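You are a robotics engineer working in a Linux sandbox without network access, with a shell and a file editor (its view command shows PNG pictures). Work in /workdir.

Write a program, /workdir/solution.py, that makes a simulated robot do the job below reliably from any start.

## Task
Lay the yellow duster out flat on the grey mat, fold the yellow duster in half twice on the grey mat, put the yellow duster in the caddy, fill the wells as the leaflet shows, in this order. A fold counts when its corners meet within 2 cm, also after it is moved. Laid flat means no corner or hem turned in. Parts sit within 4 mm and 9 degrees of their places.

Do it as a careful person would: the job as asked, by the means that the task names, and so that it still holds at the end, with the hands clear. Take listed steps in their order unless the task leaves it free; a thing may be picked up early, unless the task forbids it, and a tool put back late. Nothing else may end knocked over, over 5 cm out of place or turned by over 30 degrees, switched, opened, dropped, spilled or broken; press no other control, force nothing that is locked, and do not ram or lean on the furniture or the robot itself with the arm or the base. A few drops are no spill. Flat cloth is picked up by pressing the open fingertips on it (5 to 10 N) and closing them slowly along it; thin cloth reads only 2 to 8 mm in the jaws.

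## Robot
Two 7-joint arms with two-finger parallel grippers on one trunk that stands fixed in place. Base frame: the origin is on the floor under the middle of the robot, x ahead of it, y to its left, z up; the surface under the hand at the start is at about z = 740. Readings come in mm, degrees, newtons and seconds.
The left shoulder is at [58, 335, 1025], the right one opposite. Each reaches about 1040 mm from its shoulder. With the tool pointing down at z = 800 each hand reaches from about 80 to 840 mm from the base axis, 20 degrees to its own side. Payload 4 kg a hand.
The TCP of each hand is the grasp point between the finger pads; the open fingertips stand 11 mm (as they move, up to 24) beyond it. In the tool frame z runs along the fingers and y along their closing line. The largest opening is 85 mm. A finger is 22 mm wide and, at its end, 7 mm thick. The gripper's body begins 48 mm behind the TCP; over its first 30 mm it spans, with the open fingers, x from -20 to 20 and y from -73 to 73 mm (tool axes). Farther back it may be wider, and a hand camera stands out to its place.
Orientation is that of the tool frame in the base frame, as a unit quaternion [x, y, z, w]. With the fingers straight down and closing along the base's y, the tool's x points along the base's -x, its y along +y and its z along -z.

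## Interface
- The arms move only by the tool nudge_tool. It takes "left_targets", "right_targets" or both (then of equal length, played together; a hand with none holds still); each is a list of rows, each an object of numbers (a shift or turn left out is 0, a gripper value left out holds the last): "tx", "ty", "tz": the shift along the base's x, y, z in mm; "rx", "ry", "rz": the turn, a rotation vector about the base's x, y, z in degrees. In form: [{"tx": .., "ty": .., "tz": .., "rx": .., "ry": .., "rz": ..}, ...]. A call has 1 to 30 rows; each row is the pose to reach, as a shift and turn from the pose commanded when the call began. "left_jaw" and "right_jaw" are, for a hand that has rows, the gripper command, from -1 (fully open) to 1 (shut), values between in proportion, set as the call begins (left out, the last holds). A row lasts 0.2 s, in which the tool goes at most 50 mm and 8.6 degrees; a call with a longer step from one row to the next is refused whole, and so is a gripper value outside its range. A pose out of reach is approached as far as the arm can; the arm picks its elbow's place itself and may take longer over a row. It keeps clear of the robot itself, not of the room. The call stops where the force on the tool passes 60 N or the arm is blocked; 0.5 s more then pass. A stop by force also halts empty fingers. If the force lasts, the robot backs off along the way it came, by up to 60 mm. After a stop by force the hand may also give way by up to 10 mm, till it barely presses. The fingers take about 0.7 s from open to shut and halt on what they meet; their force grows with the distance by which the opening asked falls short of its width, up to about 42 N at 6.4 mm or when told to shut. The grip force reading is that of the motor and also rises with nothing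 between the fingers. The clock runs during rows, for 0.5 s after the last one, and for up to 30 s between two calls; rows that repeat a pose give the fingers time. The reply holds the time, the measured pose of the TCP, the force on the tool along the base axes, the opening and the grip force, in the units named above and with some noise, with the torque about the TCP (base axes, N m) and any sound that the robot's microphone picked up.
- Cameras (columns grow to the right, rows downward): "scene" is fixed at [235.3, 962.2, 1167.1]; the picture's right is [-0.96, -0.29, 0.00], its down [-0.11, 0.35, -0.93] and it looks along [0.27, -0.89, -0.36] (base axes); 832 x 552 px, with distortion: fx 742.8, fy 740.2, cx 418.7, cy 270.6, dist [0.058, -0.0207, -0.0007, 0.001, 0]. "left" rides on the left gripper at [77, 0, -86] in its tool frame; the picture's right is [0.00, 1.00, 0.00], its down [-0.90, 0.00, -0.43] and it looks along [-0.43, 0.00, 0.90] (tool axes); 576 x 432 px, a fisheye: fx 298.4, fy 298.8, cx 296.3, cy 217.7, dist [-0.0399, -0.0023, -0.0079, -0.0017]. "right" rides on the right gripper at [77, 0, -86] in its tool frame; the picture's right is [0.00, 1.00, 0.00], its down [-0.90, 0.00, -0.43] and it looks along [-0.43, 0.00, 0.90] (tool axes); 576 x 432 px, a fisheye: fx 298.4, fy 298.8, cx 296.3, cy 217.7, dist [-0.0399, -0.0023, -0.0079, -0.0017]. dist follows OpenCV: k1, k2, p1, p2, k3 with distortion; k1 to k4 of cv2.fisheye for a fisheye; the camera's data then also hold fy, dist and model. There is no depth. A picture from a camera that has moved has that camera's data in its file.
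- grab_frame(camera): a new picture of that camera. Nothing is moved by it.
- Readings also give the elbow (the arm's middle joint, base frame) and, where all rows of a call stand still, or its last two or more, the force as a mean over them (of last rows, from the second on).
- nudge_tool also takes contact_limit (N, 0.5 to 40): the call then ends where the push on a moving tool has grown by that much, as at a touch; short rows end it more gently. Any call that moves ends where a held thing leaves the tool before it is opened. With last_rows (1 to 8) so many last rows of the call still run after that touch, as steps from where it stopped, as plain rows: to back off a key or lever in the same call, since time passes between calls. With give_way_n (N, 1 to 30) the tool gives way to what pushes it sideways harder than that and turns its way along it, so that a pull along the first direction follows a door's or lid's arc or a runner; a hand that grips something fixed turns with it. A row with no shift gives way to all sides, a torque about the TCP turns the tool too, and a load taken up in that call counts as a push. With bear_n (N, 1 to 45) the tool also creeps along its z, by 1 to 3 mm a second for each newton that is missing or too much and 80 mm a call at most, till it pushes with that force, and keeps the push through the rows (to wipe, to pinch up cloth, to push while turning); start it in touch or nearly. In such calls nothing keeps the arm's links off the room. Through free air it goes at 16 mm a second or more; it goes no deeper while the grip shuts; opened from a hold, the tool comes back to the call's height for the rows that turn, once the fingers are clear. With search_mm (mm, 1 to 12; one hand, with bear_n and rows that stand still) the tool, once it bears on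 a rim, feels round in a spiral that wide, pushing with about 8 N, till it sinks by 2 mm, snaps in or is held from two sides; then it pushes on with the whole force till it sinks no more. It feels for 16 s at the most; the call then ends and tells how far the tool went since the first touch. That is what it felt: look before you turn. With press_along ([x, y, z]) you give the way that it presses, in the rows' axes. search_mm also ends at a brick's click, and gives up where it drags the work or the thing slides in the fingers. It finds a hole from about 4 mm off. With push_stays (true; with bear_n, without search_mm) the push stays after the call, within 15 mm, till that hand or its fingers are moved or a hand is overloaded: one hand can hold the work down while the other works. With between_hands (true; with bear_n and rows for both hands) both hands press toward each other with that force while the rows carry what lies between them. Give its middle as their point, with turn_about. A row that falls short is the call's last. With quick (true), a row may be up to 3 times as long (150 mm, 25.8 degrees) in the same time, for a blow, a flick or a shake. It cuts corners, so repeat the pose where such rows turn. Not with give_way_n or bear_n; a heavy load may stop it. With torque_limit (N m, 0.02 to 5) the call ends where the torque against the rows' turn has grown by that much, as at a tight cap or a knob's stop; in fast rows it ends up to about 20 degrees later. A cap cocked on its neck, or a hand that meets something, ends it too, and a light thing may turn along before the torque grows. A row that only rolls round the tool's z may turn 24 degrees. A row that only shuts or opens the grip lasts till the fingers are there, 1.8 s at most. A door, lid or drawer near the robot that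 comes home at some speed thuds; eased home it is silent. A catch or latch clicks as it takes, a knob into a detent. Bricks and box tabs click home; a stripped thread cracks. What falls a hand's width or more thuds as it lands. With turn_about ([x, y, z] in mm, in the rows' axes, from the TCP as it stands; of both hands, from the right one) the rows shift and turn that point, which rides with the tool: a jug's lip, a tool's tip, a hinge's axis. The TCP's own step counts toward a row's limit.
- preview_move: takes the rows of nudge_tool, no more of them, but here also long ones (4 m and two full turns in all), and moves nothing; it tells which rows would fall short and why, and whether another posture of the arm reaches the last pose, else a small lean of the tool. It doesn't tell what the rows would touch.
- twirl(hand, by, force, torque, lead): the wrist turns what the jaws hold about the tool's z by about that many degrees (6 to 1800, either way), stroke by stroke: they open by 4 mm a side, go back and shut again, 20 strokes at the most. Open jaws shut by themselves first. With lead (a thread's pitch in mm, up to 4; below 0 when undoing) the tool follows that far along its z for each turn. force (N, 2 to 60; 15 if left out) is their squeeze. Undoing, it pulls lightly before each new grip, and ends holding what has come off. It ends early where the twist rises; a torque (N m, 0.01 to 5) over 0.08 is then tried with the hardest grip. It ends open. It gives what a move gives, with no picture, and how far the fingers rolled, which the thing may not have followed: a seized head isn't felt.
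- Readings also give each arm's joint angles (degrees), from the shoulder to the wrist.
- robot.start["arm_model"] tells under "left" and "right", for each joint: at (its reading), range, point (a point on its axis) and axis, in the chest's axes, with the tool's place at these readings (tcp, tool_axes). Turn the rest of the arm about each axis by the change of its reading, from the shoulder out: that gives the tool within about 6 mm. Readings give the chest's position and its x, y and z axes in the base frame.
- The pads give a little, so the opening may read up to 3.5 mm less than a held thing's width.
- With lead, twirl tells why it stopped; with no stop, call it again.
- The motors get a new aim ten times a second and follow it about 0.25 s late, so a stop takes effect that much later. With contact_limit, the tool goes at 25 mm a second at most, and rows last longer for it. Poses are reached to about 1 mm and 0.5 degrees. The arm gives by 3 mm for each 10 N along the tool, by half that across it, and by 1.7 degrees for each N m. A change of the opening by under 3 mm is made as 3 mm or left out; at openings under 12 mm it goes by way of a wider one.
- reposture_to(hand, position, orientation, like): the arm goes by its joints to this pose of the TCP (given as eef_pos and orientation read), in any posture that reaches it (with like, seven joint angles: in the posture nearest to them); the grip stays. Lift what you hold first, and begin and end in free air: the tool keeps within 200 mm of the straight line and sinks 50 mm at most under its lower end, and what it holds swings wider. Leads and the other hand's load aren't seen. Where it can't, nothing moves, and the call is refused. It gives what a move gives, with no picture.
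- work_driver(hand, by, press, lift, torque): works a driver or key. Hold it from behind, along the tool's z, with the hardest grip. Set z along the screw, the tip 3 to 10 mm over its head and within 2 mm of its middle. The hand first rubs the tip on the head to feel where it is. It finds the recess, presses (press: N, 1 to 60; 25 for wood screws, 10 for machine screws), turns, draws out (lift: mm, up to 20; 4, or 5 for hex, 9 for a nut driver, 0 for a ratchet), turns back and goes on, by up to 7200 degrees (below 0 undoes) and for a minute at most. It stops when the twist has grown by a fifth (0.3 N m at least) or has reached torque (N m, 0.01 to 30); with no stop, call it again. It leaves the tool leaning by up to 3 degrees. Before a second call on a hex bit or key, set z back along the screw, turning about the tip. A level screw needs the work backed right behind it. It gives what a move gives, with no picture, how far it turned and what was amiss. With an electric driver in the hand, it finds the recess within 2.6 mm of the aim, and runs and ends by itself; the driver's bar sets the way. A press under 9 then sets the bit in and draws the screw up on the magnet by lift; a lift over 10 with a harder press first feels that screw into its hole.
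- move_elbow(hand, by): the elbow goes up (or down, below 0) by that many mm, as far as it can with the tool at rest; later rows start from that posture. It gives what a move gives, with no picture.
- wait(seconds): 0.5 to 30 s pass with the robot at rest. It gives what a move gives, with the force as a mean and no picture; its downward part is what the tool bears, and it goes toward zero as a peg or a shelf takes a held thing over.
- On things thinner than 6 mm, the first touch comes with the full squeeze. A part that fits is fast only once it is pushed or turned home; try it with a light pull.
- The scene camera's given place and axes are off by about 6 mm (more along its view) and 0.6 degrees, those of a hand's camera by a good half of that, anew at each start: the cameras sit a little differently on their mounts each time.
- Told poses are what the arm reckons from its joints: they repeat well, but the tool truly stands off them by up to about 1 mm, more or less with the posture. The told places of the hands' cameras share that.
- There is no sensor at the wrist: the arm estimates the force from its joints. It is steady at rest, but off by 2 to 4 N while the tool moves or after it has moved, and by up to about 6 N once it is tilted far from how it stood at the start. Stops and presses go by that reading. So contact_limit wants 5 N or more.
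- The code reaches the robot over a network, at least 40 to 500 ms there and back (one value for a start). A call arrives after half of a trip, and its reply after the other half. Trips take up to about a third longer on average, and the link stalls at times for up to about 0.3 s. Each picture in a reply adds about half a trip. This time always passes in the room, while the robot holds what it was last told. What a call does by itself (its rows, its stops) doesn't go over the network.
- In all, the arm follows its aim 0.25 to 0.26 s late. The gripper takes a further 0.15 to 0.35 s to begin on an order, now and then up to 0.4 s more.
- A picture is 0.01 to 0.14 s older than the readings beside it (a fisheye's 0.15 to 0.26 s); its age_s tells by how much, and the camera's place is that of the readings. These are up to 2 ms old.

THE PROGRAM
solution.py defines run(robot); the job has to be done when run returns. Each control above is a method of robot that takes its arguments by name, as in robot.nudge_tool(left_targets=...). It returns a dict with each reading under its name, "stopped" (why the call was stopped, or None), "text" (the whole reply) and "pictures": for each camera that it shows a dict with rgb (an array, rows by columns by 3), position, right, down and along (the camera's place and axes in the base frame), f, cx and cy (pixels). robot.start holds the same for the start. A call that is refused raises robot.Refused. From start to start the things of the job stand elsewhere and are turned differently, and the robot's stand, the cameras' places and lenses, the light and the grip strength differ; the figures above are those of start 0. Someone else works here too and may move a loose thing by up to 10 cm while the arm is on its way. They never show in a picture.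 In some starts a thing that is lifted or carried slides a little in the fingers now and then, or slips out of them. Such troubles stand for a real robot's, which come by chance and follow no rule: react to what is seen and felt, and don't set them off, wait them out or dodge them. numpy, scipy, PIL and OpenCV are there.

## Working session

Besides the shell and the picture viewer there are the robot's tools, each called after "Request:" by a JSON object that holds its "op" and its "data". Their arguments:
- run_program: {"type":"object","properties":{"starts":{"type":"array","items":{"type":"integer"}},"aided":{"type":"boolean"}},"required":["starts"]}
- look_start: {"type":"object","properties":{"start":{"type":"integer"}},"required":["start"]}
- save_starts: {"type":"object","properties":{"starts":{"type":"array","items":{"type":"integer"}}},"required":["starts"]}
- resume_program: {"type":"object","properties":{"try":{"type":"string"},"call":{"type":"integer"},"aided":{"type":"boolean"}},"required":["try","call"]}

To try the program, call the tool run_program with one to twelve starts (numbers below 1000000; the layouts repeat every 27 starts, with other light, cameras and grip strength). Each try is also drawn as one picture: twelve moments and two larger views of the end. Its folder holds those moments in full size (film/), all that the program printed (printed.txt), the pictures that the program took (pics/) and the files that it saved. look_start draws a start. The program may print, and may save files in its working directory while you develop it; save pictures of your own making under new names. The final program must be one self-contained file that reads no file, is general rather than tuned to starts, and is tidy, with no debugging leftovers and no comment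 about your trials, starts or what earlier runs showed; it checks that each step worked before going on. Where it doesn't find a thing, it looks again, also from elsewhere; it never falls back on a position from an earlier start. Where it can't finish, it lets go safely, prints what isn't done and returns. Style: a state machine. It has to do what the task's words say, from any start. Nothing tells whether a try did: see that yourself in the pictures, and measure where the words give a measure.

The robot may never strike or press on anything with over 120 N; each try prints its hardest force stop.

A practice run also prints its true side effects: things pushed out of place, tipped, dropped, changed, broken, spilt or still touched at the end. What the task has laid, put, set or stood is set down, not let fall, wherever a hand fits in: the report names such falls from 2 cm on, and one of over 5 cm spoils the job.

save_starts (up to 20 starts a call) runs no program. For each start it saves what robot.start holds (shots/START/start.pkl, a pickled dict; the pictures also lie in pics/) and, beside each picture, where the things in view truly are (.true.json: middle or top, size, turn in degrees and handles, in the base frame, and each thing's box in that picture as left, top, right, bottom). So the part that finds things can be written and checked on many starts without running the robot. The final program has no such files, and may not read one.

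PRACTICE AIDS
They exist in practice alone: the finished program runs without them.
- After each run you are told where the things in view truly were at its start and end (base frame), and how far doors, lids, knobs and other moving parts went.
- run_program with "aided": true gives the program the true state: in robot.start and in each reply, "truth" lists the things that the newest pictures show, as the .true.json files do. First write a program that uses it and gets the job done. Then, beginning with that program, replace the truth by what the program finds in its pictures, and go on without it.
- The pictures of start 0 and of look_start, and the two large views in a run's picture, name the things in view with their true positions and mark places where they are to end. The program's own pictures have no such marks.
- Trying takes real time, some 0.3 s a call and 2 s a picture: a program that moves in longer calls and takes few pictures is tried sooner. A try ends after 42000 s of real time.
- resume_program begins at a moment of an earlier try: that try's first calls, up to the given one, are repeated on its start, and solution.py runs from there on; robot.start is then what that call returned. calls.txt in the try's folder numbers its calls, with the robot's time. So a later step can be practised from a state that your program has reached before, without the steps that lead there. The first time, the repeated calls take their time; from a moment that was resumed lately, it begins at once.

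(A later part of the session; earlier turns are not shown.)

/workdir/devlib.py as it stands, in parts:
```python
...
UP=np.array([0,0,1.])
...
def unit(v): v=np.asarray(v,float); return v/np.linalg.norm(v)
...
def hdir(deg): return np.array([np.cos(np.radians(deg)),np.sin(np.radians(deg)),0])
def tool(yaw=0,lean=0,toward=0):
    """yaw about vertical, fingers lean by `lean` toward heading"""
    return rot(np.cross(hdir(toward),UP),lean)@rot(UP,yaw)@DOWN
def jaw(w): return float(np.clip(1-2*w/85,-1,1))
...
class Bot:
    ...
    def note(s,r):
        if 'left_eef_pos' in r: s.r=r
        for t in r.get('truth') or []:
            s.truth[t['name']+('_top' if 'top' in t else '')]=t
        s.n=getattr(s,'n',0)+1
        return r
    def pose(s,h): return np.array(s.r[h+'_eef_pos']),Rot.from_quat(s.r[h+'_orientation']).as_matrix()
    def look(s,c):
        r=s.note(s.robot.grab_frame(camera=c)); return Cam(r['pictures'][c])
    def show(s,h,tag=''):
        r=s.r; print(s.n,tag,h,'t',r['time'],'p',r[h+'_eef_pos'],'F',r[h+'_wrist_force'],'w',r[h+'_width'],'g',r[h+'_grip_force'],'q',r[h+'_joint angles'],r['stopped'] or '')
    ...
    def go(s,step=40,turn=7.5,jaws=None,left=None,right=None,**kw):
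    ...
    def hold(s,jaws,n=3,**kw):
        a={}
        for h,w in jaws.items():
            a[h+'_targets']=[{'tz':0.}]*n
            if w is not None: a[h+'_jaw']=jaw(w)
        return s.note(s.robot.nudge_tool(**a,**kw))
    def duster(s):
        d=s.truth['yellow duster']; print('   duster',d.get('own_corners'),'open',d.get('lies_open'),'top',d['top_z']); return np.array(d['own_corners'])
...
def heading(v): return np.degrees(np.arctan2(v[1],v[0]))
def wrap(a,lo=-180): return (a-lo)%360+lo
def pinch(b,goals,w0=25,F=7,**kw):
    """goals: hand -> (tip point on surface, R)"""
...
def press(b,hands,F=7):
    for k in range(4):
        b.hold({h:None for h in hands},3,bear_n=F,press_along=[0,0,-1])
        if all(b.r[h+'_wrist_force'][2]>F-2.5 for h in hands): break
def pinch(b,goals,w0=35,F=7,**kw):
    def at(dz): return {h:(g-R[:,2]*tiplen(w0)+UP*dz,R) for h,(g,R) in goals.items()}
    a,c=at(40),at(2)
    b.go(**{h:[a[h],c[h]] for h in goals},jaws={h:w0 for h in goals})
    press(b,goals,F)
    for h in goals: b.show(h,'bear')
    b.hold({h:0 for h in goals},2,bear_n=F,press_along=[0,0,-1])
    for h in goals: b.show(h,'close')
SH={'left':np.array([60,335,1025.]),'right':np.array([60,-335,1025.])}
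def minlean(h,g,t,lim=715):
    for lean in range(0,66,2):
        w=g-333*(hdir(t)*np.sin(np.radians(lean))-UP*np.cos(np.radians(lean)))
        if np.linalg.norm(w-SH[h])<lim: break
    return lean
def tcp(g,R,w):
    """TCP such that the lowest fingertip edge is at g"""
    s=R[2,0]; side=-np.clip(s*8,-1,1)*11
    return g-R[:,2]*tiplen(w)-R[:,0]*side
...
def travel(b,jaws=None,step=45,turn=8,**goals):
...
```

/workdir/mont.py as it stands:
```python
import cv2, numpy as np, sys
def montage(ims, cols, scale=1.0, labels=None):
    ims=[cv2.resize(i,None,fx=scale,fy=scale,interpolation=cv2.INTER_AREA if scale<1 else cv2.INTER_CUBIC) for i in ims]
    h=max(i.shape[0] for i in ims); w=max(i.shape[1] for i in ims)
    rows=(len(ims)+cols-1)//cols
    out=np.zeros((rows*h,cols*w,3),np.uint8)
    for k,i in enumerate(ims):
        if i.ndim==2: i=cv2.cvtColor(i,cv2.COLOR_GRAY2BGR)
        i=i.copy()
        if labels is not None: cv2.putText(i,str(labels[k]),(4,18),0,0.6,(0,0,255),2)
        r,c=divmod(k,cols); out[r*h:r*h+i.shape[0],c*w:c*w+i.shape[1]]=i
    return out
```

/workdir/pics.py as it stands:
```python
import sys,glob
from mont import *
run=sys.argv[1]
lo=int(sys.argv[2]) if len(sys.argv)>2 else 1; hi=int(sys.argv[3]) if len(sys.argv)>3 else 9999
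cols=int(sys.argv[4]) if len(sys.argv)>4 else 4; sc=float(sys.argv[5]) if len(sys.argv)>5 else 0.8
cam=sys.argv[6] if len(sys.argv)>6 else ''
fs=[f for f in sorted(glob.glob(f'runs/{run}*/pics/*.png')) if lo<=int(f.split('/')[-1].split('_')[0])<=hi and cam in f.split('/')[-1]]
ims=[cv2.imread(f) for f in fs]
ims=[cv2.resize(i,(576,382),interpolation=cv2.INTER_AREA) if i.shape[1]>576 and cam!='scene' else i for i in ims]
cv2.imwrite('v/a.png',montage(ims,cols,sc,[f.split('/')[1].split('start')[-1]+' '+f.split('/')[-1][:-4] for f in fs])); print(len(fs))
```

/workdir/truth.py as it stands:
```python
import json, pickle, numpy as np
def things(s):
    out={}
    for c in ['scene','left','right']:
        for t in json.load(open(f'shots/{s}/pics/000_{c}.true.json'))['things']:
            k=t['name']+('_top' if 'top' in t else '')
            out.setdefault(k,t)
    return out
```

View /workdir/v/a.png

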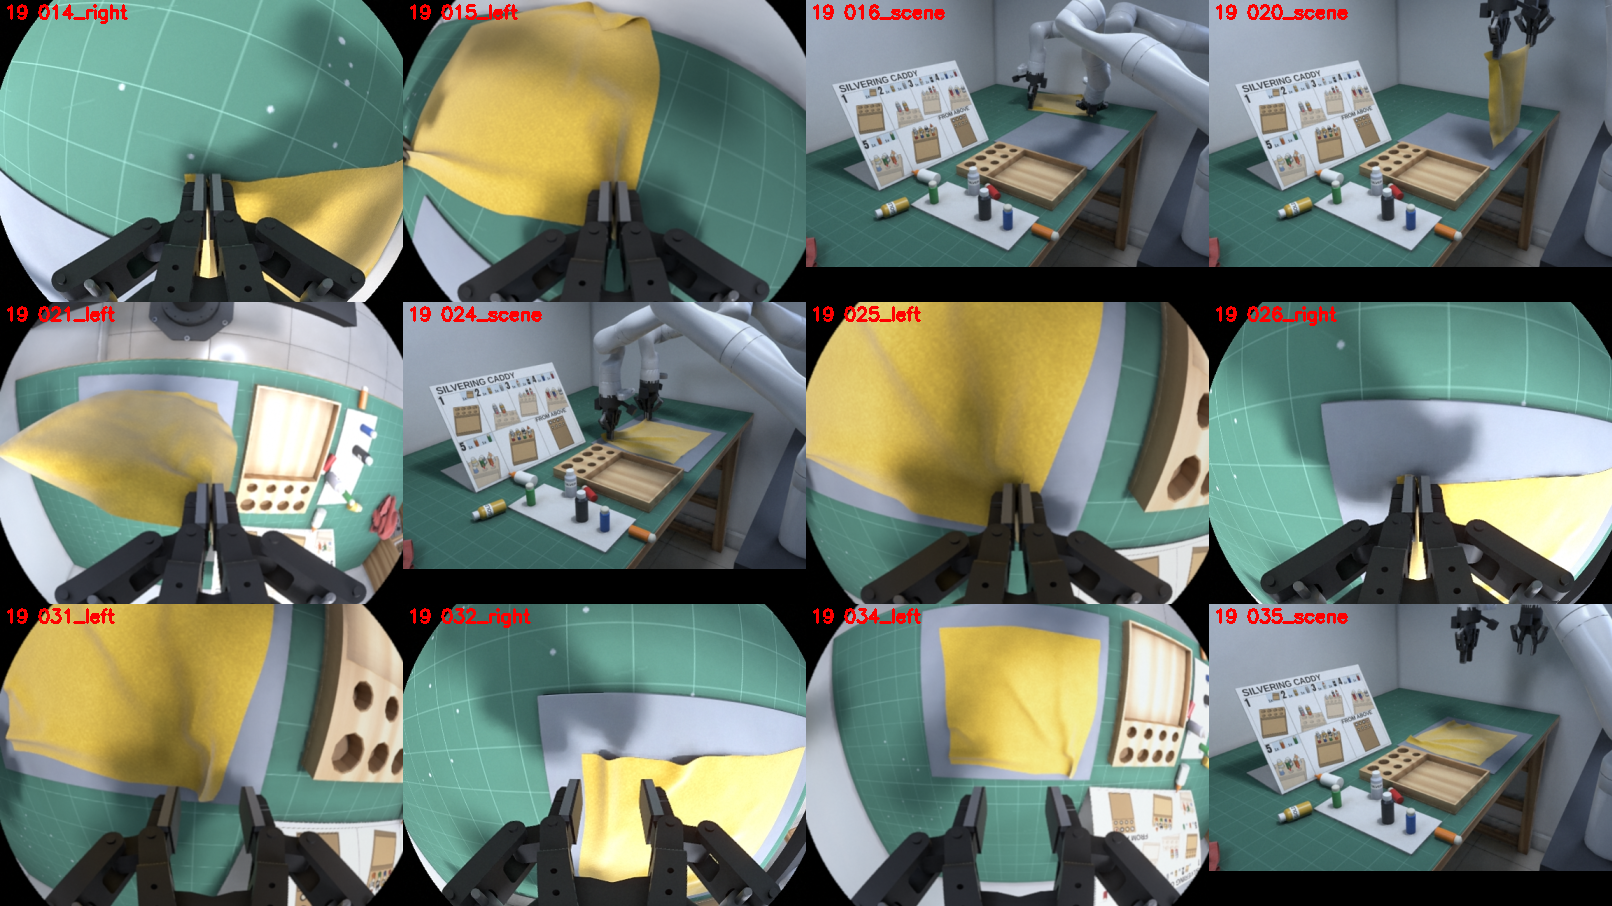

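```bash
cd /workdir; cat >> devlib.py <<'EOF'
def view(b,M,tag=''):
    travel(b,left=(np.array([M[0]-20,M[1]+10,1010]),tool(0,10,0)),right=(np.array([M[0]-100,M[1]-270,950]),tool(0)))
    c=b.look('left'); print(tag,end=''); return b.duster()
def touch(b,goals,w=38,F=5):
    def at(dz): return {h:(tcp(g,R,w)+UP*dz,R) for h,(g,R) in goals.items()}
    a,c=at(50),at(2)
    travel(b,**{h:a[h] for h in goals},jaws={h:w for h in goals})
    b.go(**{h:c[h] for h in goals})
    press(b,goals,F)
def drag(b,shifts,F=5,n=4):
    a={h+'_targets':[dict(tx=float(d[0]*k/n),ty=float(d[1]*k/n)) for k in range(1,n+1)] for h,d in shifts.items()}
    return b.note(b.robot.nudge_tool(**a,bear_n=F,press_along=[0,0,-1]))
def rise(b,hands,dz=50):
    b.go(**{h:(b.pose(h)[0]+UP*dz,None) for h in hands})
EOF
cat > solution.py <<'EOF'
import sys; sys.path.insert(0,'/workdir')
from devlib import *
def run(robot):
    b=Bot(robot); b.hold({'left':None},1); b.look('left')
    M=np.array(b.truth['grey mat']['centre']); my=wrap(b.truth['grey mat']['yaw']+90)
    C=view(b,M); print(M,my)
    # C1 far right, C2 far left, C3 near left, C0 near right
    c=C.mean(0)
    def inset(k,d): return np.r_[(C[k]+unit(c-C[k])*d)[:2],745]
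    touch(b,{'left':(inset(2,16),tool(my)),'right':(inset(0,30),tool(my))},w=0)
    for h in SH: b.show(h,'touch')
    drag(b,{'left':unit(C[2]-c)*8,'right':unit(C[0]-c)*30})
    for h in SH: b.show(h,'drag')
    b.look('left'); b.look('right')
    rise(b,SH)
    C=view(b,M,'smoothed')
    ex=unit((C[1]+C[2]-C[0]-C[3])*[1,1,0]); ey=np.cross(UP,ex); yw=heading(ex)
    gl=C[2]-ex*8-ey*28; gr=C[1]-ex*8+ey*28; gl[2]=gr[2]=745
    R=tool(yw)
    travel(b,left=(gl+UP*80,R),right=(gr+UP*80,R))
    pinch(b,{'left':(gl,R),'right':(gr,R)})
    b.look('left')
    tl=C[3]+ex*8-ey*28; tr=C[0]+ex*8+ey*28; tl[2]=tr[2]=750
    L=[];Q=[]
    for t in np.linspace(0,1,17)[1:]:
        s=(1-np.cos(np.pi*t))/2; z=100*np.sin(np.pi*t); Rt=tool(yw,40*t,yw)
        L.append((tcp(gl+(tl-gl)*s+UP*z,Rt,0),Rt)); Q.append((tcp(gr+(tr-gr)*s+UP*z,Rt,0),Rt))
    b.go(left=L[:8],right=Q[:8],step=20); b.look('scene'); b.look('left')
    b.go(left=L[8:],right=Q[8:],step=20); b.look('scene'); b.look('left'); b.duster()
    for h in SH: b.show(h,'laid')
    b.hold({'left':38,'right':38},3); b.look('left'); b.duster()
    b.go(**{h:(b.pose(h)[0]-ex*25+UP*25,None) for h in SH})
    rise(b,SH)
    b.look('scene')
    C=view(b,M,'folded')
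EOF
```

```text
(no output)
```

Request:
{"op": "resume_program", "data": {"try": "011_start19", "call": 26, "aided": true}}

```text
start 19: the program ran to its end; ended at 108 s after 32 calls; force stops 0; side effects: none; picture: runs/012_start19/film.png
truly, at the start (base frame, mm): yellow duster middle [697.0, -361.0, 740.0], its own corners [[893.0, -461.0, 741.0], [796.0, -174.0, 742.0], [508.0, -271.0, 741.0], [620.0, -462.0, 753.0]], 99% lying open; grey mat top [545.0, -10.0, 744.0], turned -91.0 degrees; caddy top [478.0, 308.0, 746.0], turned -91.0 degrees; caddy middle [527.0, 307.0, 755.0], turned -91.0 degrees; silver paint bottle middle [575.0, 460.0, 783.0], turned -141.0 degrees; gold paint bottle middle [688.0, 628.0, 755.0], turned -18.0 degrees; black paint bottle middle [490.0, 525.0, 783.0], turned 73.0 degrees; white glue bottle middle [737.0, 480.0, 757.0], turned 93.0 degrees; red paint dauber middle [538.0, 433.0, 751.0], turned 64.0 degrees; blue paint dauber middle [425.0, 527.0, 776.0], turned -22.0 degrees; green paint dauber middle [632.0, 546.0, 776.0], turned -180.0 degrees; orange paint dauber middle [345.0, 501.0, 751.0], turned -89.0 degrees; bottle board middle [530.0, 520.0, 743.0], turned -90.0 degrees; caddy leaflet middle [866.0, 366.0, 873.0], turned -96.0 degrees; grey mat middle [545.0, -10.0, 742.0], turned -91.0 degrees
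truly, at the end (base frame, mm): yellow duster middle [484.0, -23.0, 750.0], its own corners [[399.0, -153.0, 745.0], [417.0, -152.0, 750.0], [633.0, -19.0, 746.0], [424.0, 143.0, 745.0]], 53% lying open; grey mat top [545.0, -10.0, 744.0], turned -91.0 degrees; caddy top [478.0, 308.0, 746.0], turned -91.0 degrees; caddy middle [527.0, 307.0, 755.0], turned -91.0 degrees; silver paint bottle middle [575.0, 460.0, 783.0], turned -141.0 degrees; gold paint bottle middle [688.0, 628.0, 755.0], turned -18.0 degrees; black paint bottle middle [490.0, 525.0, 783.0], turned 73.0 degrees; white glue bottle middle [737.0, 480.0, 757.0], turned 93.0 degrees; red paint dauber middle [538.0, 433.0, 751.0], turned 64.0 degrees; blue paint dauber middle [425.0, 527.0, 776.0], turned -22.0 degrees; green paint dauber middle [632.0, 546.0, 776.0], turned -180.0 degrees; orange paint dauber middle [345.0, 501.0, 751.0], turned -89.0 degrees; grey mat middle [545.0, -10.0, 742.0], turned -91.0 degrees
   duster [[405.0, -148.0, 745.0], [686.0, -143.0, 745.0], [721.0, 119.0, 746.0], [425.0, 152.0, 745.0]] open 0.94 top 767.0
[545. -10. 742.] -1.0
8 touch left t 64.7 p [709.0, 108.2, 780.0] F [0.2, -0.1, 8.4] w 0.0 g 28.4 q [15.5, 67.6, -10.9, 41.3, 10.5, 71.6, 157.9] 
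8 touch right t 64.7 p [427.2, -128.4, 768.9] F [0.1, -1.9, 6.7] w 0.0 g 30.1 q [30.7, 38.8, 3.0, 111.9, -3.8, 29.1, 153.9] 
9 drag left t 66.3 p [713.1, 114.0, 776.5] F [0.4, 0.3, 0.4] w 0.0 g 27.9 q [15.1, 68.7, -10.8, 39.4, 10.6, 72.8, 158.6] 
9 drag right t 66.3 p [407.4, -146.2, 769.1] F [1.4, 2.2, 3.4] w 0.0 g 30.7 q [29.1, 36.8, 2.1, 117.5, -3.3, 25.0, 154.7] 
smoothed   duster [[398.0, -154.0, 745.0], [686.0, -143.0, 745.0], [720.0, 125.0, 745.0], [423.0, 144.0, 745.0]] open 0.93 top 759.0
17 bear left t 78.5 p [711.9, 97.7, 768.2] F [-0.6, -1.3, 6.1] w 38.1 g 0.0 q [16.5, 69.9, -11.4, 38.3, 11.5, 72.6, 157.1] 
17 bear right t 78.5 p [679.0, -113.9, 767.8] F [-1.7, -0.7, 8.4] w 38.1 g 0.5 q [19.6, 62.7, 1.3, 53.9, -1.3, 63.3, 160.8] 
18 close left t 84.5 p [713.0, 97.8, 769.3] F [1.8, -1.4, 6.3] w 0.0 g 0.7 q [16.1, 70.0, -11.7, 37.8, 11.3, 72.9, 157.4] 
18 close right t 84.5 p [680.5, -111.3, 769.3] F [-1.2, 1.2, 6.5] w 1.9 g 11.4 q [19.7, 62.6, 1.1, 53.8, -1.1, 63.0, 160.6] 
   duster [[399.0, -153.0, 745.0], [429.0, -139.0, 756.0], [633.0, -19.0, 746.0], [424.0, 143.0, 745.0]] open 0.52 top 776.0
25 laid left t 95.7 p [423.2, 115.6, 775.6] F [1.0, 0.9, 3.5] w 0.0 g 0.0 q [38.5, 46.1, -17.9, 139.8, 125.3, 52.6, 5.6] 
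25 laid right t 95.7 p [398.9, -126.3, 776.2] F [0.0, -0.8, -0.6] w 1.9 g 10.7 q [88.6, 53.7, 46.9, 144.6, 2.0, -27.5, 114.2] 
   duster [[399.0, -153.0, 745.0], [417.0, -152.0, 749.0], [633.0, -19.0, 746.0], [424.0, 143.0, 745.0]] open 0.53 top 774.0
folded   duster [[399.0, -153.0, 745.0], [417.0, -152.0, 750.0], [633.0, -19.0, 746.0], [424.0, 143.0, 745.0]] open 0.53 top 774.0
```

```bash
cd /workdir; python pics.py 012_start19 1 999 4 0.7
```

```text
13
```

View /workdir/v/a.png

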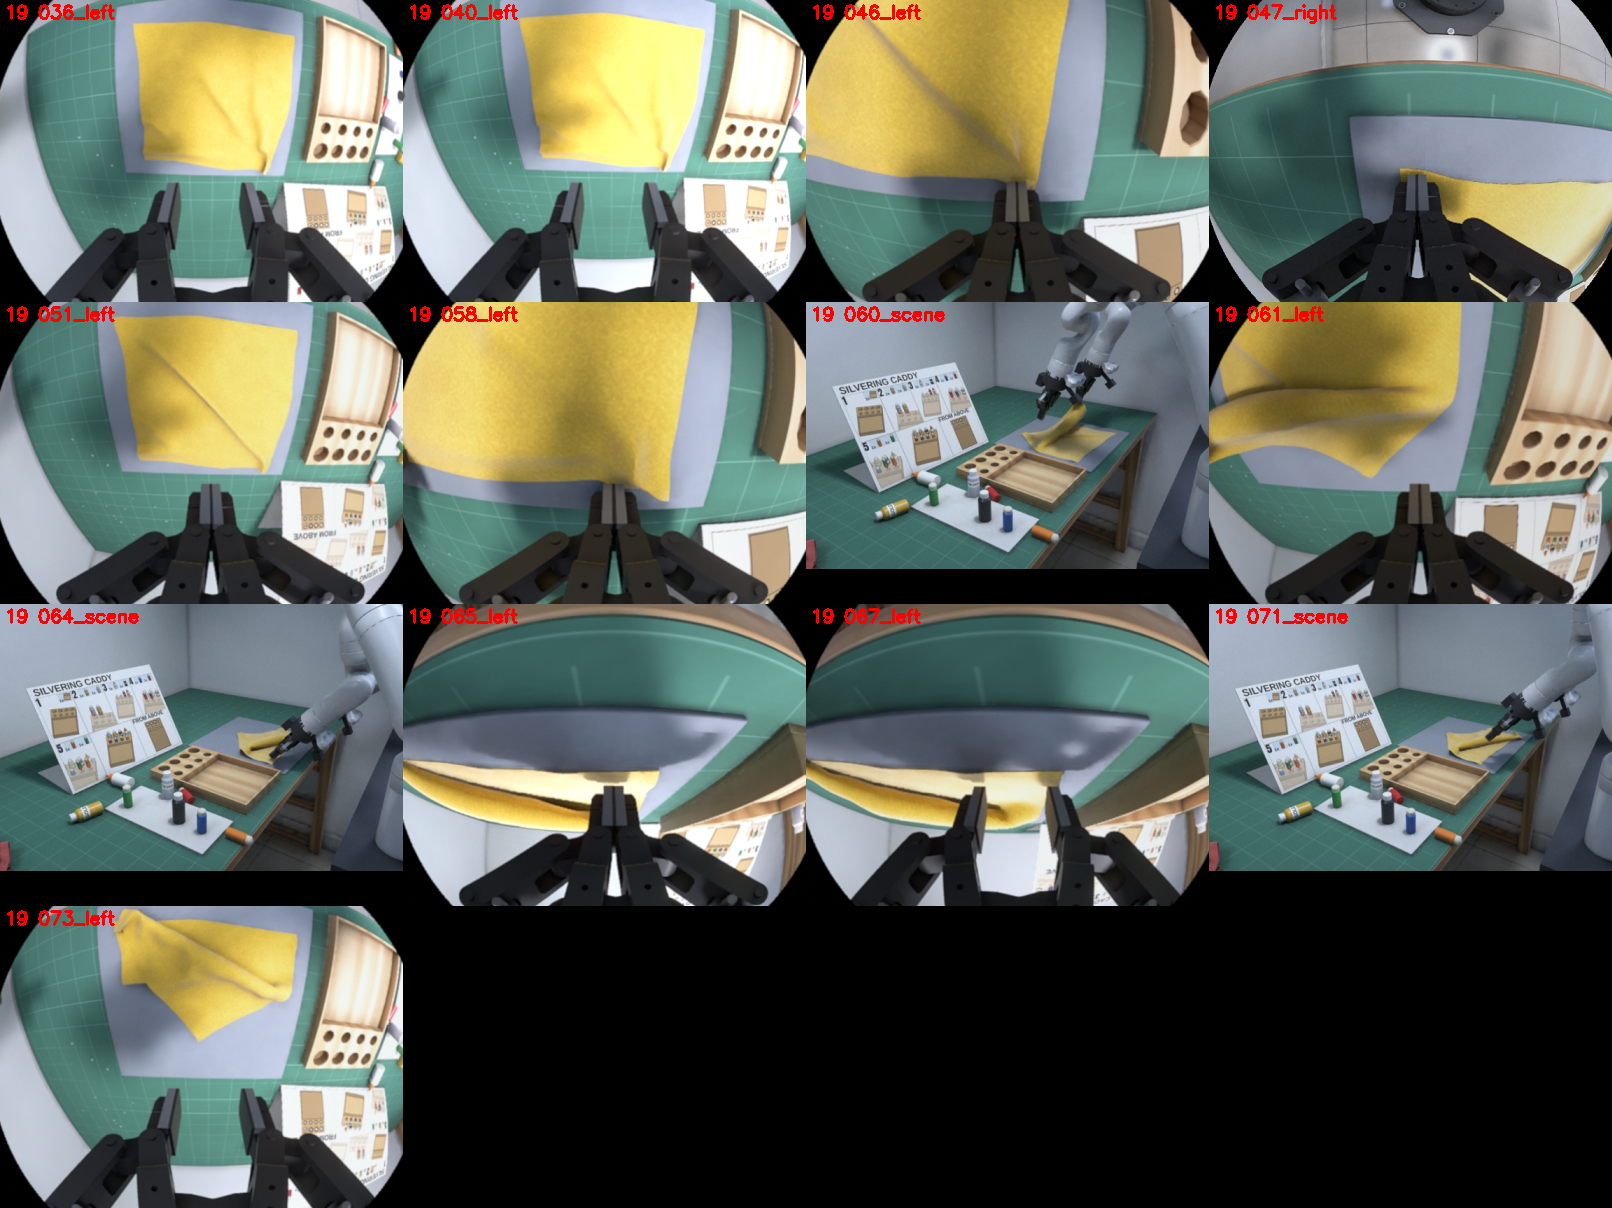

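```bash
cd /workdir; cat > /tmp/l.py <<'EOF'
import sys; sys.path.insert(0,'/workdir')
from truth import *; from devlib import *
for s in range(27):
    T=things(s); M=np.array(T['grey mat']['centre']); C=np.array(T['yellow duster']['own_corners']); cd=T['caddy']
    print(s,'mat',M[:2].astype(int),'yaw',int(wrap(T['grey mat']['yaw']+90)),'th',int(heading(C[1]-C[2])),'C1',C[1,:2].astype(int),'C2',C[2,:2].astype(int),'caddy',np.array(cd['centre'][:2]).astype(int),int(wrap(cd['yaw']+90)))
EOF
python /tmp/l.py
```

```text
0 mat [ 545 -170] yaw -1 th 11 C1 [ 858 -287] C2 [ 561 -350] caddy [515 158] 1
1 mat [445  -8] yaw -4 th 19 C1 [ 704 -124] C2 [ 419 -227] caddy [430 320] 0
2 mat [ 545 -109] yaw 1 th 23 C1 [ 731 -215] C2 [ 452 -335] caddy [508 209] 0
3 mat [488 -52] yaw -2 th 29 C1 [ 727 -151] C2 [ 464 -300] caddy [487 264] 3
4 mat [635 -36] yaw 0 th -2 C1 [1001 -231] C2 [ 698 -218] caddy [630 270] 0
5 mat [533  -8] yaw 0 th 11 C1 [ 784 -142] C2 [ 486 -201] caddy [548 316] 3
6 mat [ 541 -152] yaw 4 th 11 C1 [ 846 -295] C2 [ 548 -355] caddy [516 169] -2
7 mat [482 -50] yaw -2 th 13 C1 [ 801 -171] C2 [ 506 -242] caddy [486 275] -1
8 mat [632  -6] yaw -1 th 21 C1 [ 899 -131] C2 [ 618 -244] caddy [610 313] 3
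9 mat [ 588 -142] yaw 0 th 12 C1 [ 831 -332] C2 [ 535 -398] caddy [588 159] 0
10 mat [497 -66] yaw 3 th 35 C1 [ 719 -183] C2 [ 473 -359] caddy [460 258] -6
11 mat [ 595 -100] yaw 4 th 24 C1 [ 815 -261] C2 [ 538 -385] caddy [580 220] 0
12 mat [490 -22] yaw 2 th 8 C1 [ 778 -138] C2 [ 478 -182] caddy [495 320] -3
13 mat [592  -7] yaw -4 th 6 C1 [ 923 -192] C2 [ 622 -225] caddy [609 335] 0
14 mat [ 641 -110] yaw 3 th 10 C1 [ 949 -252] C2 [ 652 -308] caddy [626 207] 0
15 mat [432 -71] yaw 0 th 26 C1 [ 611 -168] C2 [ 339 -302] caddy [441 262] -1
16 mat [533 -19] yaw -2 th 10 C1 [ 873 -170] C2 [ 576 -224] caddy [552 310] -1
17 mat [ 495 -171] yaw 2 th 24 C1 [ 741 -304] C2 [ 464 -428] caddy [480 170] 0
18 mat [ 533 -101] yaw 0 th 22 C1 [ 844 -215] C2 [ 563 -330] caddy [553 214] 3
19 mat [545 -10] yaw -1 th 18 C1 [ 796 -174] C2 [ 508 -271] caddy [527 307] -1
20 mat [543  10] yaw -2 th 27 C1 [ 782 -126] C2 [ 512 -264] caddy [530 320] 0
21 mat [ 588 -125] yaw 1 th 13 C1 [ 924 -257] C2 [ 630 -328] caddy [567 212] 2
22 mat [ 595 -124] yaw 4 th 16 C1 [ 877 -271] C2 [ 585 -356] caddy [577 216] 2
23 mat [445   0] yaw 1 th 4 C1 [ 772 -176] C2 [ 470 -201] caddy [416 316] -4
24 mat [502   1] yaw 1 th 31 C1 [ 632 -127] C2 [ 374 -287] caddy [496 312] -2
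25 mat [545  -1] yaw -1 th 38 C1 [737 -97] C2 [ 498 -284] caddy [522 312] -2
26 mat [ 544 -118] yaw -2 th -3 C1 [ 921 -291] C2 [ 618 -273] caddy [516 212] -3
```

```bash
cd /workdir; cat > solution.py <<'EOF'
import sys; sys.path.insert(0,'/workdir')
from devlib import *
def run(robot):
    b=Bot(robot)
    C=b.duster(); M=np.array(b.truth['grey mat']['centre']); my=wrap(b.truth['grey mat']['yaw']+90)
    ex=hdir(my); ey=hdir(my+90); M[2]=745
    e=unit((C[1]-C[2])*[1,1,0]); th=heading(e); n=np.cross(e,UP)
    gl=C[2]+30*e+14*n; gl[2]=741
    gr=C[1]-14*e+30*n; gr[2]=741
    tl=M+ey*(151-14)-ex*(151-49); tr=M+ey*(151-49)+ex*(151-14)
    ll=max(48,minlean('left',gl,th-85)); lr=max(minlean('right',gr,th),minlean('right',tr+ey*30,my)); print('leans',ll,lr)
    RL=tool(90+th,ll,th-90); RR=tool(th-180,lr,th)
    travel(b,right=(gr+[-60,0,200],RR),left=([520,gl[1]+280,950],RL))
    pinch(b,{'right':(gr,RR)})
    b.go(right=(b.pose('right')[0]-e*17+UP*8,None),left=(gl+[0,80,90],RL)); b.show('left'); b.show('right')
    pinch(b,{'left':(gl,RL)})
    b.look('right'); b.look('left'); b.duster()
    gr=gr-e*17
    back=-ey*(175+151-14)
    def poses(pl,pr,a):
        Rl=tool(90+a,ll,a-90); Rr=tool(a-180,lr,a)
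        return (tcp(pl,Rl,0),Rl),(tcp(pr,Rr,0),Rr)
    hl=tl+back+UP*300; hr=tr+back+ey*35+UP*265
    P=[]
    for t in np.linspace(0,1,9)[1:]:
        k=np.array([t,t,t**0.7]); P.append(poses(gl+(hl-gl)*k,gr+(hr-gr)*k,th+(my-th)*t))
    b.go(left=[p[0] for p in P],right=[p[1] for p in P],step=25,turn=5); b.show('left','up'); b.show('right','up')
    b.look('scene'); b.look('left'); b.duster()
    P=[poses(hl+ey*20-UP*30,hr+ey*20-UP*30,my),poses(tl-ey*45+UP*35,tr-ey*45+UP*25,my),poses(tl-ey*8+UP*3,tr-ey*8+UP*3,my)]
    b.go(left=[p[0] for p in P],right=[p[1] for p in P],step=20,turn=5); b.show('left','down'); b.show('right','down')
    b.look('scene'); b.look('left'); b.look('right'); b.duster()
    press(b,['left','right'],7)
    a={h+'_targets':[dict(tx=float(d[0]*k),ty=float(d[1]*k)) for k in (.3,.7,1,1)] for h,d in (('left',-ex*19),('right',ey*19))}
    b.note(robot.nudge_tool(**a,left_jaw=jaw(40),right_jaw=jaw(40),bear_n=7,press_along=[0,0,-1])); b.show('right','open');b.show('left','open')
    b.look('left'); b.look('right'); b.duster()
    drag(b,{'left':ey*8,'right':ey*8},7,2)
    rise(b,SH,60)
    b.look('left'); b.look('right')
    view(b,M); print(M,my)
EOF
```

```text
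(no output)
```

Request:
{"op": "run_program", "data": {"starts": [19,11], "aided": true}}

```text
start 19: the program ran to its end; ended at 56 s after 29 calls; force stops 0; side effects: none; picture: runs/013_start19/film.png
truly, at the start (base frame, mm): yellow duster middle [697.0, -361.0, 740.0], its own corners [[893.0, -461.0, 741.0], [796.0, -174.0, 742.0], [508.0, -271.0, 741.0], [620.0, -462.0, 753.0]], 99% lying open; grey mat top [545.0, -10.0, 744.0], turned -91.0 degrees; caddy top [478.0, 308.0, 746.0], turned -91.0 degrees; caddy middle [527.0, 307.0, 755.0], turned -91.0 degrees; silver paint bottle middle [575.0, 460.0, 783.0], turned -141.0 degrees; gold paint bottle middle [688.0, 628.0, 755.0], turned -18.0 degrees; black paint bottle middle [490.0, 525.0, 783.0], turned 73.0 degrees; white glue bottle middle [737.0, 480.0, 757.0], turned 93.0 degrees; red paint dauber middle [538.0, 433.0, 751.0], turned 64.0 degrees; blue paint dauber middle [425.0, 527.0, 776.0], turned -22.0 degrees; green paint dauber middle [632.0, 546.0, 776.0], turned -180.0 degrees; orange paint dauber middle [345.0, 501.0, 751.0], turned -89.0 degrees; bottle board middle [530.0, 520.0, 743.0], turned -90.0 degrees; caddy leaflet middle [866.0, 366.0, 873.0], turned -96.0 degrees; grey mat middle [545.0, -10.0, 742.0], turned -91.0 degrees
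truly, at the end (base frame, mm): yellow duster middle [544.0, -13.0, 747.0], its own corners [[694.0, -171.0, 745.0], [692.0, 71.0, 745.0], [406.0, 142.0, 745.0], [393.0, -147.0, 745.0]], 91% lying open; grey mat top [545.0, -10.0, 744.0], turned -91.0 degrees; caddy top [478.0, 308.0, 746.0], turned -91.0 degrees; caddy middle [527.0, 307.0, 755.0], turned -91.0 degrees; silver paint bottle middle [575.0, 460.0, 783.0], turned -141.0 degrees; gold paint bottle middle [688.0, 628.0, 755.0], turned -18.0 degrees; black paint bottle middle [490.0, 525.0, 783.0], turned 73.0 degrees; white glue bottle middle [737.0, 480.0, 757.0], turned 93.0 degrees; red paint dauber middle [538.0, 433.0, 751.0], turned 64.0 degrees; blue paint dauber middle [425.0, 527.0, 776.0], turned -22.0 degrees; green paint dauber middle [632.0, 546.0, 776.0], turned -180.0 degrees; orange paint dauber middle [345.0, 501.0, 751.0], turned -89.0 degrees; grey mat middle [545.0, -10.0, 742.0], turned -91.0 degrees
   duster [[893.0, -461.0, 741.0], [796.0, -174.0, 742.0], [508.0, -271.0, 741.0], [620.0, -462.0, 753.0]] open 0.99 top 753.0
leans 48 14
4 bear right t 12.2 p [798.4, -205.7, 765.0] F [-0.9, -1.1, 5.9] w 38.4 g 0.7 q [18.4, 68.3, 29.6, 47.6, -35.8, 56.8, 26.2] 
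5 close right t 18.2 p [799.5, -206.9, 766.8] F [0.4, -1.2, 7.0] w 1.9 g 9.1 q [18.6, 68.3, 29.9, 47.5, -35.4, 56.9, 25.6] 
6  left t 20.1 p [541.3, -194.7, 830.0] F [2.3, 1.0, 0.9] w 85.2 g 0.1 q [12.9, 59.7, -41.7, 92.3, -44.0, -3.1, 91.3] 
6  right t 20.1 p [781.0, -209.8, 767.9] F [0.2, 0.0, -1.7] w 1.9 g 9.0 q [19.3, 65.5, 29.0, 53.8, -35.5, 54.1, 27.7] 
8 bear left t 23.4 p [537.3, -266.1, 764.7] F [-0.3, 1.4, 5.0] w 38.1 g 0.7 q [21.4, 70.2, -41.5, 82.1, -45.4, -7.7, 94.1] 
9 close left t 29.3 p [539.3, -265.8, 765.5] F [1.4, 0.9, 6.8] w 1.9 g 10.5 q [21.8, 69.7, -40.5, 81.8, -45.7, -6.9, 93.9] 
   duster [[897.0, -433.0, 741.0], [785.0, -195.0, 741.0], [524.0, -263.0, 741.0], [631.0, -451.0, 745.0]] open 0.92 top 756.0
12 up left t 34.3 p [438.5, -171.5, 1064.7] F [1.6, -0.8, 0.6] w 1.9 g 9.9 q [20.8, 27.8, -22.2, 88.2, -41.7, 41.9, 78.7] 
12 up right t 34.3 p [683.6, -187.6, 1036.4] F [0.0, -0.2, -0.4] w 1.9 g 9.5 q [33.3, 39.9, 41.5, 59.0, -25.5, 74.6, 0.7] 
   duster [[683.0, -200.0, 753.0], [691.0, -179.0, 998.0], [432.0, -163.0, 1029.0], [389.0, -199.0, 791.0]] open 0.14 top 1055.0
15 down left t 40.7 p [445.4, 130.8, 772.7] F [3.6, 0.1, 1.9] w 1.9 g 10.1 q [-25.0, 56.6, -29.3, 116.3, -53.9, 29.2, 149.0] 
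15 down right t 40.7 p [688.5, 81.6, 774.7] F [0.8, -1.2, -1.0] w 1.9 g 8.7 q [47.6, 71.5, 39.0, 40.6, -31.6, 63.5, -26.1] 
   duster [[693.0, -176.0, 745.0], [693.0, 69.0, 745.0], [435.0, 130.0, 747.0], [392.0, -147.0, 745.0]] open 0.88 top 769.0
21 open right t 46.2 p [689.1, 100.2, 769.6] F [-0.5, -2.0, 4.3] w 40.3 g 0.9 q [47.2, 74.0, 38.9, 34.7, -31.3, 66.1, -28.9] 
21 open left t 46.2 p [427.0, 131.3, 768.5] F [4.0, -0.7, 4.2] w 40.3 g 0.5 q [-27.6, 58.0, -32.2, 119.8, -55.8, 25.2, 153.0] 
   duster [[693.0, -175.0, 745.0], [693.0, 69.0, 744.0], [402.0, 137.0, 745.0], [392.0, -147.0, 745.0]] open 0.91 top 768.0
   duster [[694.0, -171.0, 745.0], [692.0, 71.0, 745.0], [406.0, 142.0, 745.0], [393.0, -147.0, 745.0]] open 0.91 top 764.0
[545. -10. 745.] -1.0

start 11: the program ran to its end; ended at 48 s after 27 calls; force stops 0; side effects: none; picture: runs/013_start11/film.png
truly, at the start (base frame, mm): yellow duster middle [735.0, -456.0, 741.0], its own corners [[940.0, -536.0, 741.0], [815.0, -261.0, 742.0], [538.0, -385.0, 741.0], [680.0, -540.0, 749.0]], 98% lying open; grey mat top [595.0, -100.0, 744.0], turned -86.0 degrees; caddy top [531.0, 220.0, 746.0], turned -90.0 degrees; caddy middle [580.0, 220.0, 755.0], turned -90.0 degrees; silver paint bottle middle [399.0, 395.0, 755.0], turned -94.0 degrees; gold paint bottle middle [690.0, 477.0, 783.0], turned -159.0 degrees; black paint bottle middle [715.0, 368.0, 783.0], turned -123.0 degrees; white glue bottle middle [648.0, 558.0, 757.0], turned -7.0 degrees; red paint dauber middle [423.0, 445.0, 770.0], turned -60.0 degrees; blue paint dauber middle [628.0, 443.0, 776.0], turned 170.0 degrees; green paint dauber middle [520.0, 338.0, 769.0], turned 103.0 degrees; orange paint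 dauber middle [580.0, 337.0, 770.0], turned 56.0 degrees; grey mat middle [595.0, -100.0, 742.0], turned -86.0 degrees; bottle board middle [595.0, 422.0, 743.0], turned -93.0 degrees
truly, at the end (base frame, mm): yellow duster middle [591.0, -97.0, 745.0], its own corners [[754.0, -247.0, 745.0], [736.0, 54.0, 746.0], [439.0, 46.0, 745.0], [454.0, -250.0, 745.0]], 100% lying open; grey mat top [595.0, -100.0, 744.0], turned -86.0 degrees; caddy top [531.0, 220.0, 746.0], turned -90.0 degrees; caddy middle [580.0, 220.0, 755.0], turned -90.0 degrees; silver paint bottle middle [399.0, 395.0, 755.0], turned -94.0 degrees; gold paint bottle middle [690.0, 477.0, 783.0], turned -159.0 degrees; black paint bottle middle [715.0, 368.0, 783.0], turned -123.0 degrees; white glue bottle middle [648.0, 558.0, 757.0], turned -7.0 degrees; red paint dauber middle [423.0, 445.0, 770.0], turned -60.0 degrees; blue paint dauber middle [628.0, 443.0, 776.0], turned 170.0 degrees; green paint dauber middle [520.0, 338.0, 769.0], turned 103.0 degrees; orange paint dauber middle [580.0, 337.0, 770.0], turned 56.0 degrees; grey mat middle [595.0, -100.0, 742.0], turned -86.0 degrees
   duster [[940.0, -536.0, 741.0], [815.0, -261.0, 742.0], [538.0, -385.0, 741.0], [680.0, -540.0, 749.0]] open 0.98 top 754.0
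leans 48 10
3 bear right t 8.3 p [820.7, -291.0, 765.4] F [-2.2, -0.2, 5.7] w 38.1 g 0.9 q [1.3, 73.9, 0.6, 29.3, -5.1, 67.4, 24.6] 
4 close right t 10.7 p [821.5, -288.3, 766.6] F [-0.5, 2.1, 7.3] w 1.5 g 38.6 q [1.5, 73.8, 0.7, 29.3, -5.0, 67.2, 24.3] 
5  left t 12.6 p [570.8, -306.1, 830.4] F [0.4, 0.0, 0.1] w 85.2 g 0.0 q [35.3, 60.8, -20.9, 72.0, -23.3, 4.8, 49.8] 
5  right t 12.6 p [803.8, -297.5, 767.6] F [1.3, -0.8, -0.7] w 1.5 g 38.7 q [0.9, 69.9, 0.4, 38.2, -4.8, 62.6, 25.2] 
7 bear left t 15.8 p [567.8, -377.8, 764.1] F [0.5, 1.6, 5.8] w 38.4 g 0.2 q [43.8, 72.2, -15.6, 56.6, -23.6, 6.6, 45.9] 
8 close left t 21.8 p [569.7, -378.7, 764.7] F [1.7, -0.2, 7.0] w 2.1 g 9.9 q [43.9, 72.3, -15.6, 56.5, -23.7, 6.0, 45.7] 
   duster [[943.0, -503.0, 741.0], [806.0, -281.0, 741.0], [556.0, -379.0, 742.0], [686.0, -529.0, 747.0]] open 0.89 top 756.0
11 up left t 26.8 p [502.4, -268.4, 1062.0] F [0.4, -0.9, -0.8] w 2.1 g 9.7 q [28.6, 41.2, -25.5, 65.5, -21.0, 41.6, 55.0] 
11 up right t 26.8 p [750.6, -265.1, 1034.5] F [1.3, 1.2, -2.4] w 1.5 g 38.5 q [6.7, 51.8, 5.6, 28.1, -4.4, 90.3, -0.1] 
   duster [[755.0, -280.0, 752.0], [757.0, -252.0, 1001.0], [494.0, -259.0, 1032.0], [462.0, -294.0, 780.0]] open 0.16 top 1053.0
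14 down left t 32.9 p [483.5, 32.1, 772.2] F [1.7, -2.5, -1.8] w 2.1 g 10.2 q [-23.4, 68.1, -51.1, 111.4, -14.4, 7.8, 100.6] 
14 down right t 32.9 p [732.3, 4.3, 774.8] F [0.9, 0.3, 0.3] w 1.5 g 37.9 q [30.2, 70.4, 7.6, 35.7, -3.0, 64.5, -23.1] 
   duster [[754.0, -253.0, 745.0], [739.0, 18.0, 745.0], [475.0, 39.0, 745.0], [452.0, -252.0, 745.0]] open 0.94 top 765.0
19 open right t 36.9 p [731.3, 21.5, 768.8] F [0.5, -2.2, 2.9] w 41.1 g 0.9 q [31.3, 73.0, 7.8, 30.7, -3.0, 67.2, -24.6] 
19 open left t 36.9 p [464.5, 29.4, 767.7] F [1.6, -0.9, 6.0] w 39.9 g 0.0 q [-23.6, 68.9, -51.9, 115.1, -14.0, 3.3, 100.4] 
   duster [[753.0, -251.0, 745.0], [736.0, 47.0, 745.0], [439.0, 39.0, 745.0], [452.0, -251.0, 745.0]] open 1.0 top 752.0
   duster [[754.0, -247.0, 745.0], [736.0, 54.0, 746.0], [439.0, 46.0, 745.0], [454.0, -250.0, 745.0]] open 1.0 top 749.0
[ 595. -100.  745.] 4.0
```

```bash
cd /workdir; python pics.py 013_start 1 999 6 0.55
```

```text
24
```

View /workdir/v/a.png

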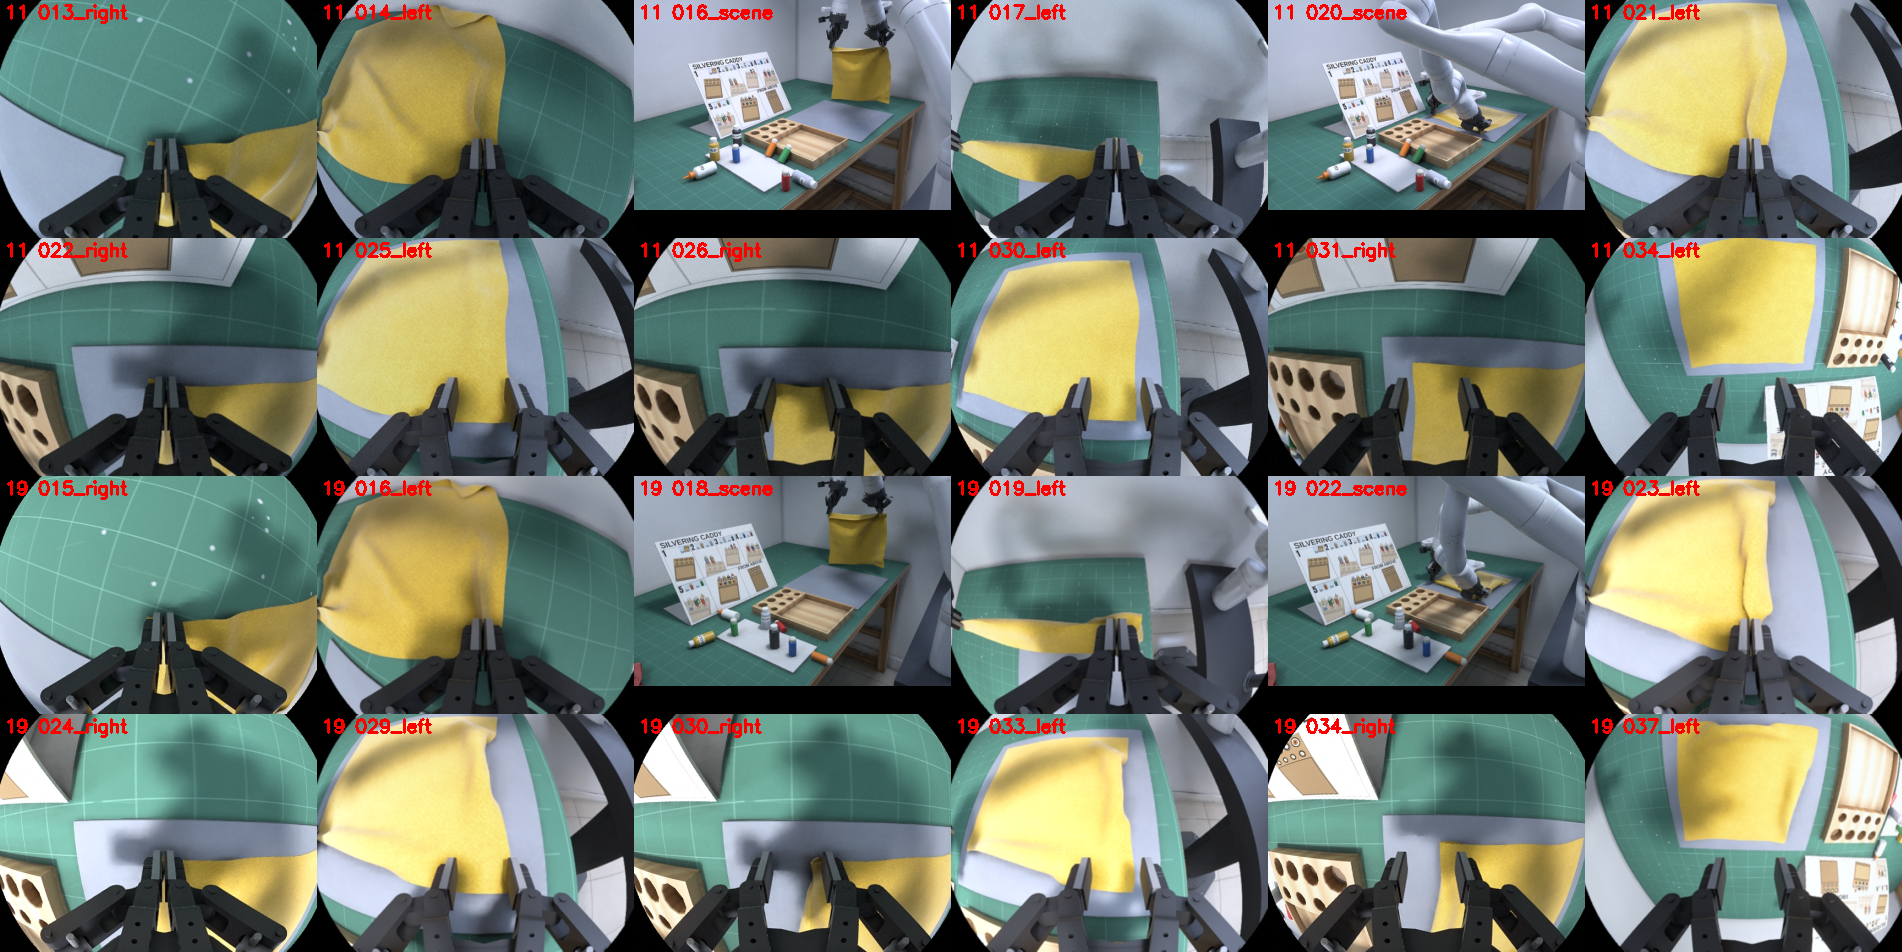

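```bash
cd /workdir; python - <<'EOF'
from mont import *
a=cv2.imread('runs/013_start11/pics/016_scene.png')[0:300,500:780]; b=cv2.imread('runs/013_start19/pics/018_scene.png')[0:300,450:730]
c=cv2.imread('runs/013_start11/pics/017_left.png')[150:380,200:480]; d=cv2.imread('runs/013_start19/pics/019_left.png')[150:380,200:480]
e=cv2.imread('runs/013_start11/pics/021_left.png')[0:300,200:480]; f=cv2.imread('runs/013_start19/pics/023_left.png')[0:300,200:480]
cv2.imwrite('v/a.png',montage([a,c,e,b,d,f],3,2.0))
EOF
```

```text
(no output)
```

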